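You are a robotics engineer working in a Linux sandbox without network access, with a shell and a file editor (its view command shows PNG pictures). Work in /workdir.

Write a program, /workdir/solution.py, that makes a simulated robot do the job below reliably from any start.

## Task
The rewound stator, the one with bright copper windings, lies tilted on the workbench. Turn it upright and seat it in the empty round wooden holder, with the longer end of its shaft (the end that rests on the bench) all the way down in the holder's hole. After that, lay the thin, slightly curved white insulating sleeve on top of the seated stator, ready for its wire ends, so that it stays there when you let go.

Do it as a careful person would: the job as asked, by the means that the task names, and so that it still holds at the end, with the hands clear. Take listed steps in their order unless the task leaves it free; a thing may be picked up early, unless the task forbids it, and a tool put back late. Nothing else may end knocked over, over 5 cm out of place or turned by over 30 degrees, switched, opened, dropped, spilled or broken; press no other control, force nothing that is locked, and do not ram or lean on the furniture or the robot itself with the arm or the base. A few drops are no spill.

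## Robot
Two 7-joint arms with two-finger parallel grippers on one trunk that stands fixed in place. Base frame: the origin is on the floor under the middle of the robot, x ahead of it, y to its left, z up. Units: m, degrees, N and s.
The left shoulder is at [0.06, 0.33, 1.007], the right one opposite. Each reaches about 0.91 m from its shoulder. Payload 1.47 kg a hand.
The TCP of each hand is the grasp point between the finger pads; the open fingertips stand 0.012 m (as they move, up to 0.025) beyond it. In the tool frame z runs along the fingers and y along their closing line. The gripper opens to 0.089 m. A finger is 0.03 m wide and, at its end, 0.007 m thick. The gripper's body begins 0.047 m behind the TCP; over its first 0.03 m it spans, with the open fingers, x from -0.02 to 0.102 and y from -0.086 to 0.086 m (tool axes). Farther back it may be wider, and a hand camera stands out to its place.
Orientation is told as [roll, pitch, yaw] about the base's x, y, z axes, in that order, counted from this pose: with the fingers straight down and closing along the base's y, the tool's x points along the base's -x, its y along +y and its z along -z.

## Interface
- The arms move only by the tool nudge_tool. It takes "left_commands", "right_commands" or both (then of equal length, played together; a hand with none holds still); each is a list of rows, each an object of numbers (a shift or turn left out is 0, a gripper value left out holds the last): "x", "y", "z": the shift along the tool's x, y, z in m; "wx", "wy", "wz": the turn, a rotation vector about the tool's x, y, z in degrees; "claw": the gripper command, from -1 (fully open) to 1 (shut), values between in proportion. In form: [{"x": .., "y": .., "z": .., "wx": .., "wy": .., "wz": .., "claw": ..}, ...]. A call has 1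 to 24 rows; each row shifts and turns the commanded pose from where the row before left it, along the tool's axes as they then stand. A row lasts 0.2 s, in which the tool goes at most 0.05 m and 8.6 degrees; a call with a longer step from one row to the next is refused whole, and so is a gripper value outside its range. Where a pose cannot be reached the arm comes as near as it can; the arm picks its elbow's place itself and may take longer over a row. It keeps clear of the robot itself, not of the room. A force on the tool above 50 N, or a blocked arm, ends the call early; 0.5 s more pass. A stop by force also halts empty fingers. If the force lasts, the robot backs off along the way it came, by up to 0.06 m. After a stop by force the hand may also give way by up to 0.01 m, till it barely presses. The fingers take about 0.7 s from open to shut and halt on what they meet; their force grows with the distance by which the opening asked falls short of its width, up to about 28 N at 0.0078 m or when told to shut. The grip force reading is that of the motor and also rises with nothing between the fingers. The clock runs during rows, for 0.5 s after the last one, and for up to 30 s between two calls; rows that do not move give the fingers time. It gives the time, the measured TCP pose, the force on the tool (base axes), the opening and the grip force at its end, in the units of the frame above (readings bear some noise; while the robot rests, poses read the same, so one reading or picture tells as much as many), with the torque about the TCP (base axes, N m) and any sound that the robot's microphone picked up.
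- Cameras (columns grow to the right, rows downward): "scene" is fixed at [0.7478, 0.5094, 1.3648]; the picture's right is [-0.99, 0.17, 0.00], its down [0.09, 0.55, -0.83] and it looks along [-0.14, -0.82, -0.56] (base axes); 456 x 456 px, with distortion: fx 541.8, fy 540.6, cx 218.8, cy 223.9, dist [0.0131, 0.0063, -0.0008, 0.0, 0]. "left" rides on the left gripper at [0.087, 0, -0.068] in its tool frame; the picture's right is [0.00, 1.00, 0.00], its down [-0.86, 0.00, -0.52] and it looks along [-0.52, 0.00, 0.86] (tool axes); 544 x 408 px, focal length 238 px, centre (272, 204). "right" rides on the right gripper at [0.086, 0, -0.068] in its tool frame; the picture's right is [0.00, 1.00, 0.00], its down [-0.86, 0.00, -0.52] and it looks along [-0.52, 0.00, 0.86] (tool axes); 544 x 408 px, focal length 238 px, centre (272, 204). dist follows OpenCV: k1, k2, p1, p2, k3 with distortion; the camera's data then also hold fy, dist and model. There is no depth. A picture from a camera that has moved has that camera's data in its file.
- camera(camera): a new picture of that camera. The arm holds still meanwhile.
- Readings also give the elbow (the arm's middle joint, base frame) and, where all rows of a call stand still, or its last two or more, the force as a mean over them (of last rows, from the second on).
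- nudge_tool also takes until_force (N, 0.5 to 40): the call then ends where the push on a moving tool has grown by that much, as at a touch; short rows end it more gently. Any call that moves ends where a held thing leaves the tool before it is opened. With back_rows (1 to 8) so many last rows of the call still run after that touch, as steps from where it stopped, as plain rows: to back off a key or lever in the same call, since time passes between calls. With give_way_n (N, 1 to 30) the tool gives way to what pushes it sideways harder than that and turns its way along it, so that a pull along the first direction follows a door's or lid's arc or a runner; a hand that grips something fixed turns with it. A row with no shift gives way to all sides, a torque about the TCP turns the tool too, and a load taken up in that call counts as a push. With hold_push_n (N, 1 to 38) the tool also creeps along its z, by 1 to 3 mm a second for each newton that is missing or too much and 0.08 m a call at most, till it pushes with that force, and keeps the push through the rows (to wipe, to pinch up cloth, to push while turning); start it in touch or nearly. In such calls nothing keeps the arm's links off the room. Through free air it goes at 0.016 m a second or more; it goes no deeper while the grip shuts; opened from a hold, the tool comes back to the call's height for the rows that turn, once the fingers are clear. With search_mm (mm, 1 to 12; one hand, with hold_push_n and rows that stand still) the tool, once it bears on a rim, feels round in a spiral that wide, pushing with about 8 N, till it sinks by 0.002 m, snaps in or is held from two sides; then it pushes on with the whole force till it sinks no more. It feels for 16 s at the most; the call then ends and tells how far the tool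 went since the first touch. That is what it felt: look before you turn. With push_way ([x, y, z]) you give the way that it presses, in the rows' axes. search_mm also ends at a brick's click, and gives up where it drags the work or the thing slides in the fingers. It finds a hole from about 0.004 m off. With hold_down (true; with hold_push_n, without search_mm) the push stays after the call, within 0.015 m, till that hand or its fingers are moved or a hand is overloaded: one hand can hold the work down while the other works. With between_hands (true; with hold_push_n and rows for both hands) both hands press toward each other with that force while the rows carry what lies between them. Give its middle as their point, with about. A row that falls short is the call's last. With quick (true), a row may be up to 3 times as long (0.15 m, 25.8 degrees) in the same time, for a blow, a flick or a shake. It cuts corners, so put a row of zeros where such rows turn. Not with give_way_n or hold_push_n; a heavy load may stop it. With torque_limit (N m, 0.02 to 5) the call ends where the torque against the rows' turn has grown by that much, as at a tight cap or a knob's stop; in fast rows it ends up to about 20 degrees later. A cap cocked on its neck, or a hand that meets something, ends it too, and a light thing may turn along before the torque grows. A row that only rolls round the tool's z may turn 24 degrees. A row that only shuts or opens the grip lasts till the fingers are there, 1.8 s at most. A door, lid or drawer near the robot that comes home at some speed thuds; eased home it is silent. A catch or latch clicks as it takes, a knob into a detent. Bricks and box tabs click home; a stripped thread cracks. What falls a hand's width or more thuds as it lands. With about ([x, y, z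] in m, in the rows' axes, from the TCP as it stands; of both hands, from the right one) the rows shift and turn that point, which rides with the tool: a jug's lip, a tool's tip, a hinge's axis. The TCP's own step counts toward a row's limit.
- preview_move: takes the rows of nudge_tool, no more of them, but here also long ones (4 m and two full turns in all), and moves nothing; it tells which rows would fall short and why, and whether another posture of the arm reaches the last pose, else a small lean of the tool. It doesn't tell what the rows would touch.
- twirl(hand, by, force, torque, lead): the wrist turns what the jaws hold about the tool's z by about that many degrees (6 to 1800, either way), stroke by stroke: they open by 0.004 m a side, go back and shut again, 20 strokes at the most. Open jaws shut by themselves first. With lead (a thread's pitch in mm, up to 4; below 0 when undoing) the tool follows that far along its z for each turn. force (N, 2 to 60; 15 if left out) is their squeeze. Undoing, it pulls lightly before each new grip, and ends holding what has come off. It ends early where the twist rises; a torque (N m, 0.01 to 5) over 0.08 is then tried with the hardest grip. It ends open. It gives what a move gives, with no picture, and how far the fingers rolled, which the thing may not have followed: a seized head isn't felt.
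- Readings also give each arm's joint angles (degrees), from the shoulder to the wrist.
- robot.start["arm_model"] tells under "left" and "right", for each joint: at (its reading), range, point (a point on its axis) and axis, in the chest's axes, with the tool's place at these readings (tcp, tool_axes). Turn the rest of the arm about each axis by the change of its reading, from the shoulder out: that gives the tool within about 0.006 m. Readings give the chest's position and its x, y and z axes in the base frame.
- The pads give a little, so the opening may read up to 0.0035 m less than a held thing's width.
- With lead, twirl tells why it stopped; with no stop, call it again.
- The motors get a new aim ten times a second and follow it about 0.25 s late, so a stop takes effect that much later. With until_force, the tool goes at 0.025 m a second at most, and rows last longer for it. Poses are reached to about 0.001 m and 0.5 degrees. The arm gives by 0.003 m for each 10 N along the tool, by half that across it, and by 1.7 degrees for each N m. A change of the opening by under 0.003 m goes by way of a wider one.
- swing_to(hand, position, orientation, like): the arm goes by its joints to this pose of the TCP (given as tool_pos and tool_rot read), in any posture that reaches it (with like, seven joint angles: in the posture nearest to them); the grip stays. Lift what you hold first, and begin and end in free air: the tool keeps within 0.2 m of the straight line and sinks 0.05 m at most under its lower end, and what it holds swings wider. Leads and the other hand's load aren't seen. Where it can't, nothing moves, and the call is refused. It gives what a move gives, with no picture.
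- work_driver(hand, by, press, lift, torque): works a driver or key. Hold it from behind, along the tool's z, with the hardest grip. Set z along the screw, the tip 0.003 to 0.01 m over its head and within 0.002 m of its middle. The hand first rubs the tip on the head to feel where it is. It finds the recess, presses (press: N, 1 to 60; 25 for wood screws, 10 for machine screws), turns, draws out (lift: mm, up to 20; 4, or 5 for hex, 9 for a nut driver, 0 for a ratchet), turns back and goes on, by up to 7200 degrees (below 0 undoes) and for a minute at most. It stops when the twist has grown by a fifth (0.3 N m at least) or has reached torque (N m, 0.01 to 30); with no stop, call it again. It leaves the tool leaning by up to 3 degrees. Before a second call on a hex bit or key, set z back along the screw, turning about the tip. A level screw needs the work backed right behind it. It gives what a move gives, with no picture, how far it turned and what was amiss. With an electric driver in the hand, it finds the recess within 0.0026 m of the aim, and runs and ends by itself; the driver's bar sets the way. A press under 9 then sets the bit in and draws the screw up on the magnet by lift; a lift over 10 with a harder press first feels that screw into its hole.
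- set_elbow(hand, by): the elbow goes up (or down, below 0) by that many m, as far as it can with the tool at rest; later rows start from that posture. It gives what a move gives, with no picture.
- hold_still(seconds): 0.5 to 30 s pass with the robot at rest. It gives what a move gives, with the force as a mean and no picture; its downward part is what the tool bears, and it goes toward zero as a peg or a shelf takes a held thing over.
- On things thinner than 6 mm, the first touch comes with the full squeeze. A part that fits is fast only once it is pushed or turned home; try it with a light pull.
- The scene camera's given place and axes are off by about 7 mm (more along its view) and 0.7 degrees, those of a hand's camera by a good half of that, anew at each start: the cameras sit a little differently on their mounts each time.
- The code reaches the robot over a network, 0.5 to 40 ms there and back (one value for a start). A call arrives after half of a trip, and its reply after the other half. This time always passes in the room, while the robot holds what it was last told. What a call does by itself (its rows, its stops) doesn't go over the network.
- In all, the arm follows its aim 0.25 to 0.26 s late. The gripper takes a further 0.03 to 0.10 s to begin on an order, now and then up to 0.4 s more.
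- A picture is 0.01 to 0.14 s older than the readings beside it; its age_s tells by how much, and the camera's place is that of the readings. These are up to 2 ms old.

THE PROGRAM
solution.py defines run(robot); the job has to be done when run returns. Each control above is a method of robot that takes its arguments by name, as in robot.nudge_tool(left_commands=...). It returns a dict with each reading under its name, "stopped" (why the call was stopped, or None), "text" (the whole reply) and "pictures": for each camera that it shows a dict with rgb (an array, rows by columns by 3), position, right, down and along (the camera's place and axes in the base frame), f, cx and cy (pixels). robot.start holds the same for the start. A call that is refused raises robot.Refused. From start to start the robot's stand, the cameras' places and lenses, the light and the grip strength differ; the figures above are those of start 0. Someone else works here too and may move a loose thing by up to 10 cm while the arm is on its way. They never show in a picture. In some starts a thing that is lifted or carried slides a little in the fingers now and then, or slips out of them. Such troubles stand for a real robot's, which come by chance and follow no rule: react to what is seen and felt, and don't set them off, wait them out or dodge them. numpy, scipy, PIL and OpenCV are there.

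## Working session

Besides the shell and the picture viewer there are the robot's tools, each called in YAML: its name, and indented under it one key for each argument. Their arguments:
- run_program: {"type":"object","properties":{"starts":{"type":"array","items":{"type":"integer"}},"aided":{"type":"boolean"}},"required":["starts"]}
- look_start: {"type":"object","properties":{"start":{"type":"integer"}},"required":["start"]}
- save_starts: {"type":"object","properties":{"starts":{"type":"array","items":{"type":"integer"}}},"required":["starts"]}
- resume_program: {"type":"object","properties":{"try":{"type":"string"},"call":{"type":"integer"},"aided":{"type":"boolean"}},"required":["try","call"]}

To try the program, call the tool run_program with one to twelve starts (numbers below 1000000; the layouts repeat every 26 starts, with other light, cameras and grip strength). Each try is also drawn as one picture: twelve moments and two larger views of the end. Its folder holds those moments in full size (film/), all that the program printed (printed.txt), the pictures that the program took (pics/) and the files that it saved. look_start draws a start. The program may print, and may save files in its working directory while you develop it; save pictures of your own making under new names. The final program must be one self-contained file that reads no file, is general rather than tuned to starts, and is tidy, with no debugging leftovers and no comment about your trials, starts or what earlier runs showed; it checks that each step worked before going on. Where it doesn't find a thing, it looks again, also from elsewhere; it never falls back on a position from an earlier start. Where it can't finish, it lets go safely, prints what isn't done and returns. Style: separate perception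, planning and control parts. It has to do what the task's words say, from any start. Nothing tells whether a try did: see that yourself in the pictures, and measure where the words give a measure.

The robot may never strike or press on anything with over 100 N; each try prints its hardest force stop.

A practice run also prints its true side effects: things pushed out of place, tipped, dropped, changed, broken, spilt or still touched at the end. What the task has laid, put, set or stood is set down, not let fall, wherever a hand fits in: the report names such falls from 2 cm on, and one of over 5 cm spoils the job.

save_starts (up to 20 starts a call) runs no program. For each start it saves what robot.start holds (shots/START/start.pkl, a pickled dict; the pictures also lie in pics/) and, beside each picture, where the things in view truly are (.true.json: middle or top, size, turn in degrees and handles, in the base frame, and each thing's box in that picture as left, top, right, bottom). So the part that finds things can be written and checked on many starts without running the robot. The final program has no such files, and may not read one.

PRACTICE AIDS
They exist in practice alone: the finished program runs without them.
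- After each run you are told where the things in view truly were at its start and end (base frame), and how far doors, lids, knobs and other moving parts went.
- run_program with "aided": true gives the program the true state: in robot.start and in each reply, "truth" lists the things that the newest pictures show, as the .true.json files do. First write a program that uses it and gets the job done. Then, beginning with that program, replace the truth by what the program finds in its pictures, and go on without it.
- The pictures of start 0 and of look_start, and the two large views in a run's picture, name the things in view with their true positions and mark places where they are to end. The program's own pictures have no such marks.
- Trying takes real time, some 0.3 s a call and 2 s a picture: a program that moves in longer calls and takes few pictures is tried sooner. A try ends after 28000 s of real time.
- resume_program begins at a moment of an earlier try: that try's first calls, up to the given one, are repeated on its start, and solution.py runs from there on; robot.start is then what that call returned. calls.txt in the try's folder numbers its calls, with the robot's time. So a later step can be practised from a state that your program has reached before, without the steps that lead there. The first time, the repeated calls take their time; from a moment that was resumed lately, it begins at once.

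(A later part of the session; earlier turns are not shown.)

```bash
cd /workdir; ls; wc -l src/*; cat dev/make.sh; cat src/a_geometry.py
```

```text
__pycache__
dev
pics
runs
shots
solution.py
src
start0
view
  213 src/a_geometry.py
  480 src/b_perception.py
  340 src/c_planning.py
  109 src/d_control.py
  509 src/e_job.py
 1651 total
#!/bin/bash
cd /workdir
if [ "$1" = final ]; then cat src/[a-e]_*.py | grep -v 'if DEBUG' > solution.py; else cat src/[a-e]_*.py dev/debug_tail.py $2 > solution.py; fi
python3 -m py_compile solution.py && wc -l solution.py
"""Stand the rewound stator in its wooden holder, then lay the white sleeve on it.

The right hand does the work while the left hand's camera watches from the side.
Parts: geometry, perception, planning, control, and the job that ties them together.
Units are metres, degrees and newtons; places are in the robot's base frame.
"""
from collections import namedtuple
from functools import cached_property
from itertools import combinations, product

import cv2
import numpy as np
from scipy.integrate import cumulative_trapezoid
from scipy.optimize import least_squares
from scipy.spatial.transform import Rotation


class Trouble(Exception):
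    """A step that could not be done."""


class Blocked(Trouble):
    """A move that ran into something."""


# ======================================================================================
# Geometry: frames and the shapes of the parts
# ======================================================================================

X, Y, UP = np.eye(3)
Pose = namedtuple("Pose", "place axes")  # a tool: its TCP, and its axes as columns
Stance = namedtuple("Stance", "foot axis")  # a turned part: its lower end and its axis
Drum = namedtuple("Drum", "radius low high")  # a solid cylinder on a part's axis


def norm(v):
    return np.linalg.norm(v, axis=-1)


def unit(v):
    return np.asarray(v, float) / norm(v)[..., None]


def apart(a, b):
    """The level distance between places."""
    return norm((a - b)[..., :2])


def turn(axis, degrees):
    return Rotation.from_rotvec(unit(axis) * degrees, degrees=True).as_matrix()


def turn_vector(matrix):
    return Rotation.from_matrix(matrix).as_rotvec(degrees=True)


def angle_between(a, b):
    return np.degrees(np.arctan2(norm(np.cross(a, b)), np.dot(a, b)))


def turn_onto(a, b):
    """The shortest rotation that takes direction a to direction b."""
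    return turn(np.cross(a, b) + 1e-12 * Y, angle_between(a, b))


def heading_of(v):
    return np.degrees(np.arctan2(v[1], v[0]))


def direction(heading, tilt=90.0):
    """The unit vector with this compass heading and this tilt from straight up."""
    h, t = np.broadcast_arrays(np.radians(heading), np.radians(tilt))
    return np.stack([np.cos(h) * np.sin(t), np.sin(h) * np.sin(t), np.cos(t)], -1)


def wrap(degrees):
    return (degrees + 180.0) % 360.0 - 180.0


def frame(z, towards_x):
    """Axes with this z, and with x as near to the given direction as it can be."""
    y = unit(np.cross(z, towards_x))
    return np.stack([np.cross(y, z), y, np.broadcast_to(z, y.shape)], -1)


def rings(radii, heights, count=20):
    """Points on circles about the z axis."""
    around = direction((np.arange(count) + 0.5) * 360.0 / count)
    return np.concatenate([r * around + h * UP for r, h in product(radii, heights)])


class TurnedPart:
    """A part that is round about its axis.

    drums: its solid pieces; sharp: those with crisp outlines; rims: further crisp
    circles (radius, height); patches: (material, points) on its surface.
    """

    def __init__(self, drums, sharp, rims, patches):
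        self.drums, self.sharp, self.patches = drums, sharp, patches
        self.rims = rims + [(d.radius, h) for d in sharp for h in (d.low, d.high)]

    def hides(self, points, eye):
        """Whether the part stands between these points and the eye (both in its frame)."""
        ray, slack = eye - points, 0.0003
        a = np.sum(ray[..., :2] ** 2, -1) + 1e-12
        b = np.sum(ray[..., :2] * points[..., :2], -1)
        c = np.sum(points[..., :2] ** 2, -1)
        hidden = False
        for radius, low, high in self.drums:
            half = np.sqrt(np.maximum(b * b - a * (c - (radius - slack) ** 2), 0))
            ends = [(h - points[..., 2]) / (ray[..., 2] + 1e-12) for h in (low + slack, high - slack)]
            enter = np.maximum(np.maximum((-b - half) / a, np.minimum(*ends)), 0)
            hidden = hidden | (enter < np.minimum((-b + half) / a, np.maximum(*ends)))
        return hidden

    def outline(self, eye, spacing):
        """Points and tangents of the crisp edges seen from an eye in the part's x-z plane."""
        points, tangents = [], []
        for radius, height in self.rims:
            ring = rings([radius], [height], 2 * int(np.pi * min(radius, 0.03) / spacing + 4))
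            points.append(ring)
            tangents.append(np.cross(UP, ring) / radius)
        for (radius, low, high), side in product(self.sharp, (-1, 1)):
            grazing = side * np.degrees(np.arccos(radius / max(eye[0], 1.01 * radius)))
            heights = np.arange(low + spacing, high - spacing / 2, spacing)
            points.append(radius * direction(grazing) + heights[:, None] * UP)
            tangents.append(np.tile(UP, (len(heights), 1)))
        points, tangents = np.concatenate(points), np.concatenate(tangents)
        seen = ~self.hides(points, eye)
        return points[seen], tangents[seen]

    def surface(self, stance):
        """Points all over the part's drums, in the base frame."""
        points = [rings(np.linspace(r, 0, int(r / 0.008) + 1, endpoint=False),
                        np.linspace(low, high, int((high - low) / 0.006) + 2), int(r * 600) + 8)
                  for r, low, high in self.drums]
        return stance.foot + np.concatenate(points) @ turn_onto(UP, stance.axis).T


SHAFT = Drum(0.006, 0.0, 0.122)  # heights count from the tip of the shaft's longer end
COLLAR = Drum(0.0075, 0.048, 0.098)
CORE = Drum(0.050, 0.065, 0.081)
WINDINGS = Drum(0.044, 0.060, 0.086)
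CORE_MIDDLE = (CORE.low + CORE.high) / 2
GRIP_HEIGHT = (COLLAR.high + SHAFT.high) / 2  # the fingers hold the shaft above its collar
ON_TIP, LYING, ON_RIM, UPSIDE_DOWN = 0.1, 55.9, 90.0, 137.0  # the tilts at which the stator rests
PROPS = (0.0, 0.012, 0.024)  # the heights of low things that it may rest on
STATOR = TurnedPart(
    drums=[SHAFT, COLLAR, CORE, WINDINGS], sharp=[SHAFT, COLLAR, CORE],
    rims=[(0.0475, CORE.low - 0.0015), (0.0475, CORE.high + 0.0015)],
    patches=[("iron", rings([CORE.radius], [0.069, 0.077])),
             ("copper", rings([0.030, 0.040], [WINDINGS.low, WINDINGS.high])),
             ("steel", rings([SHAFT.radius], [0.006, 0.018, 0.030, 0.042, 0.104, 0.116], 6))])

BASE = Drum(0.055, 0.0, 0.012)
BOSS = Drum(0.022, BASE.high, 0.050)
HOLE = Drum(0.0083, 0.006, BOSS.high)  # its radius at the chamfered mouth
HOLDER = TurnedPart(
    drums=[BASE, BOSS], sharp=[BASE, BOSS], rims=[(HOLE.radius, HOLE.high)],
    patches=[("wood", rings([0.035, 0.050], [BASE.high], 14)),
             ("wood", rings([0.016], [BOSS.high], 10)),
             ("shade", rings([0.003], [HOLE.high], 5)),
             ("not wood", rings([0.064], [BASE.high], 16))])
FILLED_HOLDER = TurnedPart(  # the holder's outline, where the seated stator does not hide it
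    drums=HOLDER.drums + [Drum(r, low + HOLE.low, high + HOLE.low) for r, low, high in STATOR.drums],
    sharp=[BASE, BOSS], rims=[], patches=[])

SLEEVE_CHORD, SLEEVE_BOW, SLEEVE_RADIUS = 0.055, 0.007, 0.002
# slope: how steeply it rises towards its heading; bow: how far its ends lie to the left
Sleeve = namedtuple("Sleeve", "middle heading slope bow")
# The ways in which it rests, as (height, slope): flat on the bench or a prop, or leaning on one.
SLEEVE_RESTS = [(prop, 0.0) for prop in PROPS] + [(0.007, 15.0)]
WIRE_RADIUS, WIRE_HEIGHT = 0.038, 0.092  # the loose wire ends arch over the windings here


def core_of(stator):
    return stator.foot + CORE_MIDDLE * stator.axis


def stator_at(core, axis):
    return Stance(core - CORE_MIDDLE * axis, axis)


def tilt_of(stance):
    return angle_between(stance.axis, UP)


def core_height(tilt):
    """How high the stator's core is when it touches the bench at this tilt."""
    cosine, sine, _ = direction(tilt)
    return max(d.radius * sine + (CORE_MIDDLE - end) * cosine for d in STATOR.drums for end in (d.low, d.high))


def mouth_of(holder):
    return holder.foot + HOLE.high * UP


def seat_of(holder):
    """The stator's stance when it is all the way down in the holder."""
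    return Stance(holder.foot + HOLE.low * UP, UP)


def holder_under(stator):
    return Stance(stator.foot - HOLE.low * UP, UP)


def sleeve_line(sleeve, shares):
    """Points along one sleeve or many (shares of -1 to 1 span it), and its left side."""
    along = direction(sleeve.heading, 90 - sleeve.slope)[..., None, :]
    left = direction(sleeve.heading + 90)[..., None, :]
    bow, shares = np.asarray(sleeve.bow)[..., None, None], np.asarray(shares)[:, None]
    return sleeve.middle[..., None, :] + shares * SLEEVE_CHORD / 2 * along + bow * shares ** 2 * left, left
```

```bash
cd /workdir; cat src/b_perception.py
```

```text
# ======================================================================================
# Perception: from pictures to the places of the bench, holder, stator and sleeve
# ======================================================================================

WORK_AREA = ((0.40, 1.05), (-0.65, 0.45))  # the x and y ranges that are searched

# Colours as (log red/green, log green/blue, log brightness): usual value and spread.
MATERIALS = {"copper": ((0.60, 0.31, 4.4), (0.12, 0.11, 0.6)),
             "iron": ((0.16, 0.12, 4.5), (0.07, 0.08, 0.5)),
             "steel": ((0.18, 0.07, 4.5), (0.11, 0.10, 0.8)),
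             "wood": ((0.23, 0.39, 5.05), (0.06, 0.08, 0.35)),
             "shade": ((0.40, 0.60, 3.5), (0.25, 0.40, 0.55))}

# Where a camera's own open fingers stand in its picture: right half, in focal lengths.
OWN_FINGER = np.array([[0, 0.66], [0.30, 0.66], [0.32, 0.11], [0.52, 0.11], [0.89, 0.48],
                       [1.15, 0.64], [1.15, 0.9], [0, 0.9]])
OWN_FINGER_MIDDLE = np.array([[0.48, 0.28], [0.56, 0.36], [0.76, 0.68], [0.60, 0.68]])


def colours(rgb, blur=1.0):
    red, green, blue = np.log(cv2.GaussianBlur(rgb.astype(np.float32), (0, 0), blur) + 6).transpose(2, 0, 1)
    return np.dstack([red - green, green - blue, (red + green + blue) / 3])


def mirrored_mask(picture, polygon):
    mask = np.zeros(picture["rgb"].shape[:2], np.uint8)
    for side in (-1, 1):
        corners = polygon * [side, 1] * picture["f"] + [picture["cx"], picture["cy"]]
        cv2.fillPoly(mask, [corners.astype(np.int32)], 1)
    return mask


def sample(image, pixels):
    """The image's values at these pixels; zero outside it."""
    rows = pixels.reshape(-1, pixels.shape[-2], 2).astype(np.float32)
    values = [cv2.remap(image, rows[i:i + 30000], None, cv2.INTER_LINEAR) for i in range(0, len(rows), 30000)]
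    return np.concatenate(values).reshape(pixels.shape[:-1] + image.shape[2:])


class Camera:
    """A hand camera's own errors: how it sits on its mount, and its colour cast."""

    def __init__(self, picture):
        self.mount = np.zeros(6)  # a shift and a turn, in the camera's axes
        grey = colours(picture["rgb"])[mirrored_mask(picture, OWN_FINGER_MIDDLE) > 0]
        self.cast = np.clip(np.median(grey, 0), -0.15, 0.15) * np.float32([1, 1, 0])


class View:
    """One picture of a hand camera, with the geometry and the maps derived from it."""

    def __init__(self, picture, camera):
        self.rgb, self.camera, self.focal = picture["rgb"], camera, picture["f"]
        self.centre = np.array([picture["cx"], picture["cy"]]) - 0.5
        self.free = 1 - mirrored_mask(picture, OWN_FINGER).astype(np.float32)
        axes = np.array([picture["right"], picture["down"], picture["along"]]).T
        self.given = Pose(np.array(picture["position"]), Rotation.from_matrix(axes).as_matrix())
        self.apply_mount()

    def apply_mount(self):
        shift, twist = np.split(self.camera.mount, 2)
        self.place = self.given.place + self.given.axes @ shift
        self.axes = self.given.axes @ Rotation.from_rotvec(twist, degrees=True).as_matrix()

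    def project(self, points):
        local = (points - self.place) @ self.axes
        return self.centre + self.focal * local[..., :2] / np.maximum(local[..., 2:], 1e-3)

    def rays(self, pixels):
        return np.c_[(pixels - self.centre) / self.focal, np.ones(len(pixels))] @ self.axes.T

    @cached_property
    def likeness(self):
        """For each material, how much each pixel looks like it (0 to 1)."""
        colour = colours(self.rgb) - self.camera.cast
        maps = {name: np.exp(-0.5 * norm((colour - usual) / spread) ** 2).astype(np.float32)
                for name, (usual, spread) in MATERIALS.items()}
        detail = colour[..., 2] - cv2.GaussianBlur(colour[..., 2], (0, 0), 2.5)
        roughness = cv2.GaussianBlur(detail ** 2, (0, 0), 2.5)
        maps["copper"] *= roughness / (roughness + 0.04 ** 2)
        maps["not wood"] = 1 - maps["wood"]
        return maps

    @cached_property
    def logs(self):
        """Two channels as logarithms: green, and one that is high only on bright white things."""
        image = np.log(cv2.GaussianBlur(self.rgb.astype(np.float32), (0, 0), 0.6) + 20)
        weakest, tint = image.min(2), np.ptp(image, axis=2)
        floor = np.float32(np.percentile(weakest, 90) - 0.45)
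        return {"white": np.maximum(weakest - 0.7 * tint, floor), "green": image[..., 1].copy()}

    @cached_property
    def gradients(self):
        """The slopes of lightness and of two colour differences, along columns and rows."""
        mix = np.float32([[0.3, 0.5, 0.2], [1.0, -1.0, 0.0], [0.3, 0.3, -0.6]])
        image = cv2.GaussianBlur(self.rgb.astype(np.float32) @ mix.T, (0, 0), 0.6)
        return [cv2.Scharr(image, -1, dx, 1 - dx, scale=1 / 32) for dx in (1, 0)]

    @cached_property
    def keypoints(self):
        sift = cv2.SIFT_create(2000, contrastThreshold=0.015, enable_precise_upscale=True)
        grey = cv2.cvtColor(self.rgb, cv2.COLOR_RGB2GRAY)
        found, looks = sift.detectAndCompute(grey, self.free.astype(np.uint8))
        if not found:
            return np.zeros((0, 2)), np.zeros((0, 128), np.float32)
        small = np.array([k.size < 9 for k in found])
        return np.array([k.pt for k in found])[small], np.sqrt(looks / looks.sum(1, keepdims=True))[small]


# ---- Calibration and the bench ----

def epipolar_gaps(a, b, in_a, in_b):
    """By how many pixels the rays of matched points miss each other."""
    ray_a, ray_b, baseline = a.rays(in_a), b.rays(in_b), b.place - a.place
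    line_a, line_b = np.cross(baseline, ray_b), np.cross(baseline, ray_a)
    scale = np.hypot(norm(line_a @ a.axes[:, :2]), norm(line_b @ b.axes[:, :2]))
    return a.focal * np.sum(ray_a * line_a, -1) / (scale + 1e-12)


def match_views(views):
    """(view, view, pixels, pixels) for each pair of views that share keypoints."""
    pairs = []
    for a, b in combinations(views, 2):
        (in_a, looks_a), (in_b, looks_b) = a.keypoints, b.keypoints
        if min(len(in_a), len(in_b)) < 2 or norm(a.place - b.place) < 0.03:
            continue
        normals = unit(np.cross(b.place - a.place, a.rays(in_a)))
        possible = np.abs(normals @ b.rays(in_b).T) * b.focal < 15
        distances = np.where(possible, 2 - 2 * looks_a @ looks_b.T, 2.0)
        best, second = np.partition(distances, 1, axis=1)[:, :2].T
        in_b = in_b[distances.argmin(1)]
        good = (best < 0.55 * second) & (best < 0.25)
        if good.sum() >= 10:
            pairs.append((a, b, in_a[good], in_b[good]))
    return pairs


def calibrate(views):
    """Find each camera's mount error from matched points, and return those points."""
    pairs = match_views(views)
    if not pairs:
        raise Trouble("the pictures share nothing to calibrate the cameras on")
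    cameras = list(dict.fromkeys(view.camera for view in views))
    usual = np.repeat([0.004, 0.4], 3)

    def residuals(errors):
        for camera, error in zip(cameras, errors.reshape(-1, 6)):
            camera.mount = error * usual
        for view in views:
            view.apply_mount()
        return np.concatenate([epipolar_gaps(*pair) for pair in pairs] + [0.3 * errors])

    errors = np.concatenate([camera.mount / usual for camera in cameras])
    for tolerance in (3.0, 1.0, 0.4):
        errors = least_squares(residuals, errors, loss="cauchy", f_scale=tolerance, ftol=1e-5).x
    residuals(errors)
    return np.concatenate([triangulate(*pair) for pair in pairs])


def triangulate(a, b, in_a, in_b):
    ray_a, ray_b = a.rays(in_a), b.rays(in_b)
    across = np.cross(ray_a, ray_b)
    reach = np.sum(np.cross(b.place - a.place, ray_b) * across, -1) / (norm(across) ** 2 + 1e-12)
    good = (np.abs(epipolar_gaps(a, b, in_a, in_b)) < 0.6) & (norm(across) > 0.15) & (reach > 0)
    return (a.place + reach[:, None] * ray_a)[good]


def bench_level(points):
    """The height at which most of the points in the work area lie."""
    (x0, x1), (y0, y1) = WORK_AREA
    heights = points[np.all((points > [x0, y0, 0.4]) & (points < [x1, y1, 1.0]), 1), 2]
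    if len(heights) < 30:
        raise Trouble("no bench is in view")
    near = np.abs(heights[:, None] - heights) < 0.003
    return np.median(heights[near[near.sum(1).argmax()]])


# ---- Turned parts: a coarse search by colour, then a fit of the outline ----

def grid(xs, ys, height):
    return np.stack(np.broadcast_arrays(xs[None, :], ys[:, None], height), -1)


def peaks(field, count, apart):
    """The indices of the highest values that lie some cells apart."""
    field, found = field.copy(), []
    for _ in range(count):
        row, column = np.unravel_index(field.argmax(), field.shape)
        found.append((row, column))
        field[max(row - apart, 0):row + apart + 1, max(column - apart, 0):column + apart + 1] = -np.inf
    return found


def likely_places(views, material, height, count=5):
    """Places at this height around which all views show much of a material."""
    places = grid(*(np.arange(low, high, 0.005) for low, high in WORK_AREA), height)
    seen = np.array([sample(view.free, view.project(places)) for view in views])
    like = np.array([sample(view.likeness[material], view.project(places)) for view in views])
    field = cv2.GaussianBlur((seen * like).sum(0) / (seen.sum(0) + 0.5), (0, 0), 4)
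    return np.array([places[index] for index in peaks(field, count, 10)])


def colour_match(part, stances, views):
    """How well the views show the part's colours at each of many stances (0 to 1)."""
    like, seen = np.zeros((2, len(part.patches), len(stances.foot)))
    for view in views:
        axes = frame(stances.axis, view.place - stances.foot)
        eye = (view.place - stances.foot)[:, None] @ axes
        for i, (material, points) in enumerate(part.patches):
            pixels = view.project(stances.foot[:, None] + points @ axes.transpose(0, 2, 1))
            weight = sample(view.free, pixels) * ~part.hides(points, eye)
            like[i] += np.sum(weight * sample(view.likeness[material], pixels), 1)
            seen[i] += np.sum(weight, 1)
    return np.exp(np.log(like / (seen + 1) + 0.01).mean(0))


def best_by_colour(part, stances, views):
    scores = colour_match(part, stances, views)
    best = scores.argmax()
    return Stance(stances.foot[best], stances.axis[best]), scores[best]


EDGE_STEP = 0.25
EDGE_OFFSETS = np.arange(-16, 16.1, EDGE_STEP)  # pixels across an outline


def edge_profiles(part, heights, stance_of, values, steps, view):
    """The edge strength across each outline point, and how each value shifts that point."""
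    def pixels(points, at):
        foot, axis = stance_of(at)
        return view.project(foot + points @ frame(axis, view.place - foot).T)

    foot, axis = stance_of(values)
    eye = (view.place - foot) @ frame(axis, view.place - foot)
    points, tangents = part.outline(eye, 2 * norm(eye) / view.focal)
    at = pixels(points, values)
    along = unit(pixels(points + 1e-4 * tangents, values) - at)
    across = along[:, ::-1] * [1, -1]
    shifts = [np.sum((pixels(points, values + 0.1 * step) - at) * across, 1) * 10 for step in np.diag(steps)]
    lines = at[:, None] + EDGE_OFFSETS[:, None] * across[:, None]
    slopes = np.stack([sample(image, lines) for image in view.gradients], -1)
    strong, skew = (norm(np.einsum("pocd,pd->poc", slopes, way)) for way in (across, along))
    strength = np.maximum(strong - 0.5 * skew, 0)
    strength /= cv2.dilate(strength, np.ones((1, 13))) + 3.0
    seen = (sample(view.free, at) > 0.5) & (points[:, 2] >= heights[0]) & (points[:, 2] <= heights[1])
    return strength[seen], np.array(shifts).T[seen]


def climb(score, count, tries=1200):
    """The values, each of about unit size, that score best, by a narrowing random search."""
    chance, best = np.random.default_rng(0), np.zeros(count)
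    for width in 0.5 ** np.arange(6):
        values = best + width * chance.normal(size=(tries, count))
        scores = score(values)
        best = values[scores.argmax()]
    return best, scores.max()


def fit_outline(part, stance_of, spread, views, heights=(-1.0, 1.0)):
    """Lay the part's outline on the views' edges; returns the stance and its support (0 to 1).

    stance_of maps a few values, zero at the first guess, to a stance; spread tells how
    far off each may be. Only the outline between the given heights of the part is used.
    """
    def support_of(tries):
        columns = np.rint((tries @ shifts.T - EDGE_OFFSETS[0]) / EDGE_STEP).astype(int)
        return profiles[np.arange(len(profiles)), np.clip(columns, 0, len(EDGE_OFFSETS) - 1)].mean(1)

    values = np.zeros(len(spread))
    for steps in np.outer([1.0, 0.35, 0.12], spread):
        found = [edge_profiles(part, heights, stance_of, values, steps, view) for view in views]
        profiles, shifts = (np.concatenate(arrays) for arrays in zip(*found))
        if len(profiles) < 30:
            return stance_of(values), 0.0
        best, support = climb(support_of, len(spread))
        values = values + best * steps
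    return stance_of(values), support


def best_of(fits):
    return max(fits, key=lambda fit: fit[1])


def nearby(places, reach, step):
    offsets = np.arange(-reach, reach + step / 2, step)
    return (places[:, None] + grid(offsets, offsets, 0.0).reshape(-1, 3)).reshape(-1, 3)


def find_holder(views, level):
    """The empty holder's stance, or None."""
    feet = nearby(likely_places(views, "wood", level + BASE.high, 8), 0.024, 0.003) - BASE.high * UP
    guess, score = best_by_colour(HOLDER, Stance(feet, np.tile(UP, (len(feet), 1))), views)
    if DEBUG: print('holder', round(score, 2), end=' ')
    return refit_holder(guess, views) if score > 0.3 else None


def refit_holder(guess, views):
    """The holder's stance close to a guess, or None; one view cannot tell its height."""
    spread = [0.003, 0.003, 0.002 * (len(views) > 1)]
    stance, support = fit_outline(HOLDER, lambda v: Stance(guess.foot + v, UP), spread, views)
    if DEBUG: print('holderfit', round(support, 2), end=' ')
    return stance if support > 0.5 else None


def find_upright(views, level):
    """The stance of the stator if it stands upright, taken to be at the height of its seat, or None."""
    places = likely_places(views, "copper", level + HOLE.low + WINDINGS.high, 3)
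    feet = nearby(places, 0.042, 0.003) - WINDINGS.high * UP
    guess, score = best_by_colour(STATOR, Stance(feet, np.tile(UP, (len(feet), 1))), views)
    stance, support = fit_outline(STATOR, lambda v: Stance(guess.foot + v, UP), [0.002, 0.002, 0.0], views)
    if DEBUG: print('seated', round(score, 2), round(support, 2), end=' ')
    return stance if score > 0.3 and support > 0.35 else None


def holder_shows_under(stator, side_view):
    """Whether the holder's outline shows right beneath the upright stator."""
    foot = holder_under(stator).foot
    seen, support = fit_outline(FILLED_HOLDER, lambda v: Stance(foot + v, UP), [0.002, 0.002, 0.0], [side_view])
    if DEBUG: print('under', round(support, 2), round(1000 * norm(seen.foot - foot), 1), end=' ')
    return support > 0.43 and norm(seen.foot - foot) < 0.012


def gap_under(seated, side_view):
    """How far the upright stator stands above the height of its seat, as seen from the side."""
    fits = [fit_outline(STATOR, lambda v: Stance(seated.foot + gap * UP + v, UP), [0.0005, 0.0005, 0.003],
                        [side_view], (CORE.low - 0.002, SHAFT.high)) for gap in np.arange(0, 0.04, 0.008)]
    stance, _ = best_of(fits)
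    if DEBUG: print('gap', round((stance.foot[2] - seated.foot[2]) * 1000, 1), [round(float(s), 2) for f, s in fits], end=' ')
    return stance.foot[2] - seated.foot[2]


def tilted_stances(places, level, tilts, props):
    """Stators with their cores over these places, at these tilts, on the bench or on props."""
    feet, axes = [], []
    for tilt, prop in product(tilts, props):
        cores = places * [1, 1, 0] + (level + prop + core_height(tilt)) * UP
        for axis in direction(np.arange(0, 360, 15 if tilt > 5 else 360), tilt):
            feet.append(cores - CORE_MIDDLE * axis)
            axes.append(np.tile(axis, (len(places), 1)))
    return Stance(np.concatenate(feet), np.concatenate(axes))


def fit_loose(guess, views, propped=False):
    """Fit the loose stator near a guess; returns the stance and a score of outline and colours."""
    def stance_of(v):
        return stator_at(core_of(guess) + v[:3], direction(heading_of(guess.axis) + v[3], tilt_of(guess) + v[4]))

    depth = (0.004 if propped else 0.002) * (len(views) > 1)
    stance, support = fit_outline(STATOR, stance_of, [0.003, 0.003, depth, 5.0, 4.0 * propped], views)
    colour = colour_match(STATOR, Stance(stance.foot[None], stance.axis[None]), views)[0]
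    return stance, support + 0.4 * colour - 0.05 * propped


def fit_resting(views, level, places, tilts, props=(0.0,)):
    """The best (stance, score) of the stator over these places, at about these tilts and props."""
    guess, _ = best_by_colour(STATOR, tilted_stances(places, level, tilts, props), views)
    places = nearby(core_of(guess)[None], 0.004, 0.004)
    guess, colour = best_by_colour(STATOR, tilted_stances(places, level, tilts, props), views)
    return fit_loose(guess, views, propped=len(props) > 1) if colour > 0.1 else (guess, 0.0)


def right_way_round(stance, score, views):
    """The fitted stance or its reverse, which differs from it only by the extra length of the long end."""
    tilt = min((LYING, ON_RIM, UPSIDE_DOWN), key=lambda resting: abs(180 - tilt_of(stance) - resting))
    reverse = stator_at(core_of(stance), direction(heading_of(-stance.axis), tilt))
    fits = []
    for (foot, axis), score in ((stance, score), fit_loose(reverse, views, propped=True)):
        _, long_end = fit_outline(STATOR, lambda v: Stance(foot + v, axis), [0.0005] * 3, views, (0.0, 0.022))
        fits.append((Stance(foot, axis), score + 0.3 * max(0.3, long_end)))
    if DEBUG: print('way', [(round(tilt_of(s)), round(100 * f)) for s, f in fits], end=' ')
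    return best_of(fits)[0]


def find_stator(views, level):
    """The stance of the stator resting on the bench in any way, or on something low, or None."""
    places = likely_places(views, "copper", level + 0.05, 3)
    fits = [fit_resting(views, level, nearby(places, 0.04, 0.004), [ON_TIP], [prop]) for prop in PROPS[:2]]
    fits += [fit_resting(views, level, nearby(places, 0.032, 0.008), [tilt]) for tilt in (LYING, ON_RIM, UPSIDE_DOWN)]
    places = nearby(core_of(best_of(fits)[0])[None], 0.016, 0.008)
    fits += [fit_resting(views, level, places, tilts, PROPS) for tilts in ((12, 24), (35, 45, 56), (68, 80))]
    if DEBUG: print('fits', [(round(tilt_of(s)), round(100 * f)) for s, f in fits], end=' ')
    stance, score = best_of(fits)
    return right_way_round(stance, score, views) if score > 0.52 else None


def still_there(stator, view):
    """Whether a view shows the stator where it is thought to be."""
    seen, score = fit_loose(stator, [view])
    shift = norm(seen.foot - stator.foot + GRIP_HEIGHT * (seen.axis - stator.axis))
    if DEBUG: print('still', round(score, 2), round(shift * 1000, 1), end=' ')
    return score > 0.45 and shift < 0.005


def find_held(guess, tool, view, lowest=0.0):
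    """The held stator's stance, or None. It can only slide and swing between the pads.

    Below the height lowest, the shaft is taken to be out of sight.
    """
    def moved(stance, pivot, slide, shift, swing):
        axis = turn(tool.axes[:, 1], swing) @ stance.axis
        side = np.cross(tool.axes[:, 1], stance.axis)
        return Stance(stance.foot + (pivot - slide) * stance.axis + shift * side - pivot * axis, axis)

    fits = []
    for slide, swing in product((0.0, 0.007, 0.014), (-7, 0, 7)):
        start = moved(guess, GRIP_HEIGHT, slide, 0.0, swing)
        fits.append(fit_outline(STATOR, lambda v: moved(start, CORE_MIDDLE, *v), [0.002, 0.002, 2.0],
                                [view], (lowest, COLLAR.high - 0.003)))
    stance, support = best_of(fits)
    if DEBUG: print('held', round(support, 2), round(max([0]+[f[1] for f in fits if norm(f[0].foot - stance.foot) > 0.004]), 2), end=' ')
    return stance if support > 0.3 else None


# ---- Thin things: the sleeve and the wire ends ----

def ridge(views, channel, points, side):
    """By how much a channel is brighter at these points than on both sides of them.

    A point that only one of several views shows counts for less, as its height is unknown.
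    """
    total = seen = 0
    for view in views:
        pixels = view.project(points + np.multiply.outer([0, 1, -1], side + 0 * points))
        middle, left, right = sample(view.logs[channel], pixels)
        free = sample(view.free, pixels[1:]).min(0) > 0.99
        total, seen = total + free * np.clip(middle - np.maximum(left, right), 0, 1), seen + free
    return total / (np.maximum(seen, min(2, len(views))) + 0.3)


def sleeve_match(sleeves, views):
    """How clearly each sleeve shows as a white line of the right length."""
    points, left = sleeve_line(sleeves, np.r_[np.linspace(-0.95, 0.95, 12), -1.15, 1.15])
    line = np.sqrt(ridge(views, "white", points, 2.2 * SLEEVE_RADIUS * left))
    body, beyond = line[..., :-2], line[..., -2:]
    return body.mean(-1) - 0.5 * body.std(-1) - 0.25 * beyond.mean(-1)


def fit_sleeve(views, height, slope, area):
    """The best (sleeve, score) in an area, with its middle at about this height and this slope."""
    places = grid(*(np.arange(low, high, 0.002) for low, high in area), height)
    sides = 2.2 * SLEEVE_RADIUS * direction([0, 60, 120])
    thin = np.max([ridge(views, "white", places, side) for side in sides], 0)
    places = places.reshape(-1, 3)[np.argsort(thin, None)[-1000:]]
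    headings, bows = (range(0, 360, 9), (-1, -0.4, 0.4, 1)) if slope else (range(0, 180, 9), (-1, 1))
    index, heading, bow = (values.ravel() for values in np.meshgrid(range(len(places)), headings, bows))
    best = sleeve_match(Sleeve(places[index], heading, slope, bow * SLEEVE_BOW), views).argmax()

    def varied(v):
        middle = places[index[best]] + v[..., :3] * [0.002, 0.002, 0.001 * (len(views) > 1)]
        return Sleeve(middle, heading[best] + 4 * v[..., 3], slope, bow[best] * SLEEVE_BOW + 0.001 * v[..., 4])

    values, score = climb(lambda v: sleeve_match(varied(v), views), 5, 500)
    return varied(values), score


def find_sleeve(views, level):
    """The sleeve where it rests on the bench or on something low, or None."""
    fits = [fit_sleeve(views, level + height + SLEEVE_RADIUS, slope, WORK_AREA) for height, slope in SLEEVE_RESTS]
    if DEBUG: print('sleeve', [round(float(s), 2) for f, s in fits], end=' ')
    sleeve, score = best_of(fits)
    return sleeve if score > 0.5 else None


def find_sleeve_near(views, place, reach, slope=0.0):
    """The sleeve at about the height of a place and within reach of it, or None."""
    sleeve, score = fit_sleeve(views, place[2], slope, place[:2, None] + [-reach, reach])
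    if DEBUG: print('sleeve', round(score, 2), end=' ')
    return sleeve if score > 0.5 else None


def wire_evidence(view, stator):
    """For each whole degree of heading round the upright stator, how much a wire shows there."""
    outward, steps = direction(np.arange(360)), np.arange(-14, 15)
    radii = WIRE_RADIUS + np.arange(-0.006, 0.0061, 0.0004)
    points = stator.foot + WIRE_HEIGHT * UP + radii[:, None, None] * outward
    line = np.minimum(ridge([view], "green", points, 0.002 * outward), 0.25)
    runs = np.array([[np.roll(line, (round(slope * k), k), (0, 1)) for k in steps] for slope in (-0.3, -0.15, 0, 0.15, 0.3)])
    return np.maximum(runs.mean(1) - runs.std(1), 0).max((0, 1)) ** 2 + 1e-6
```

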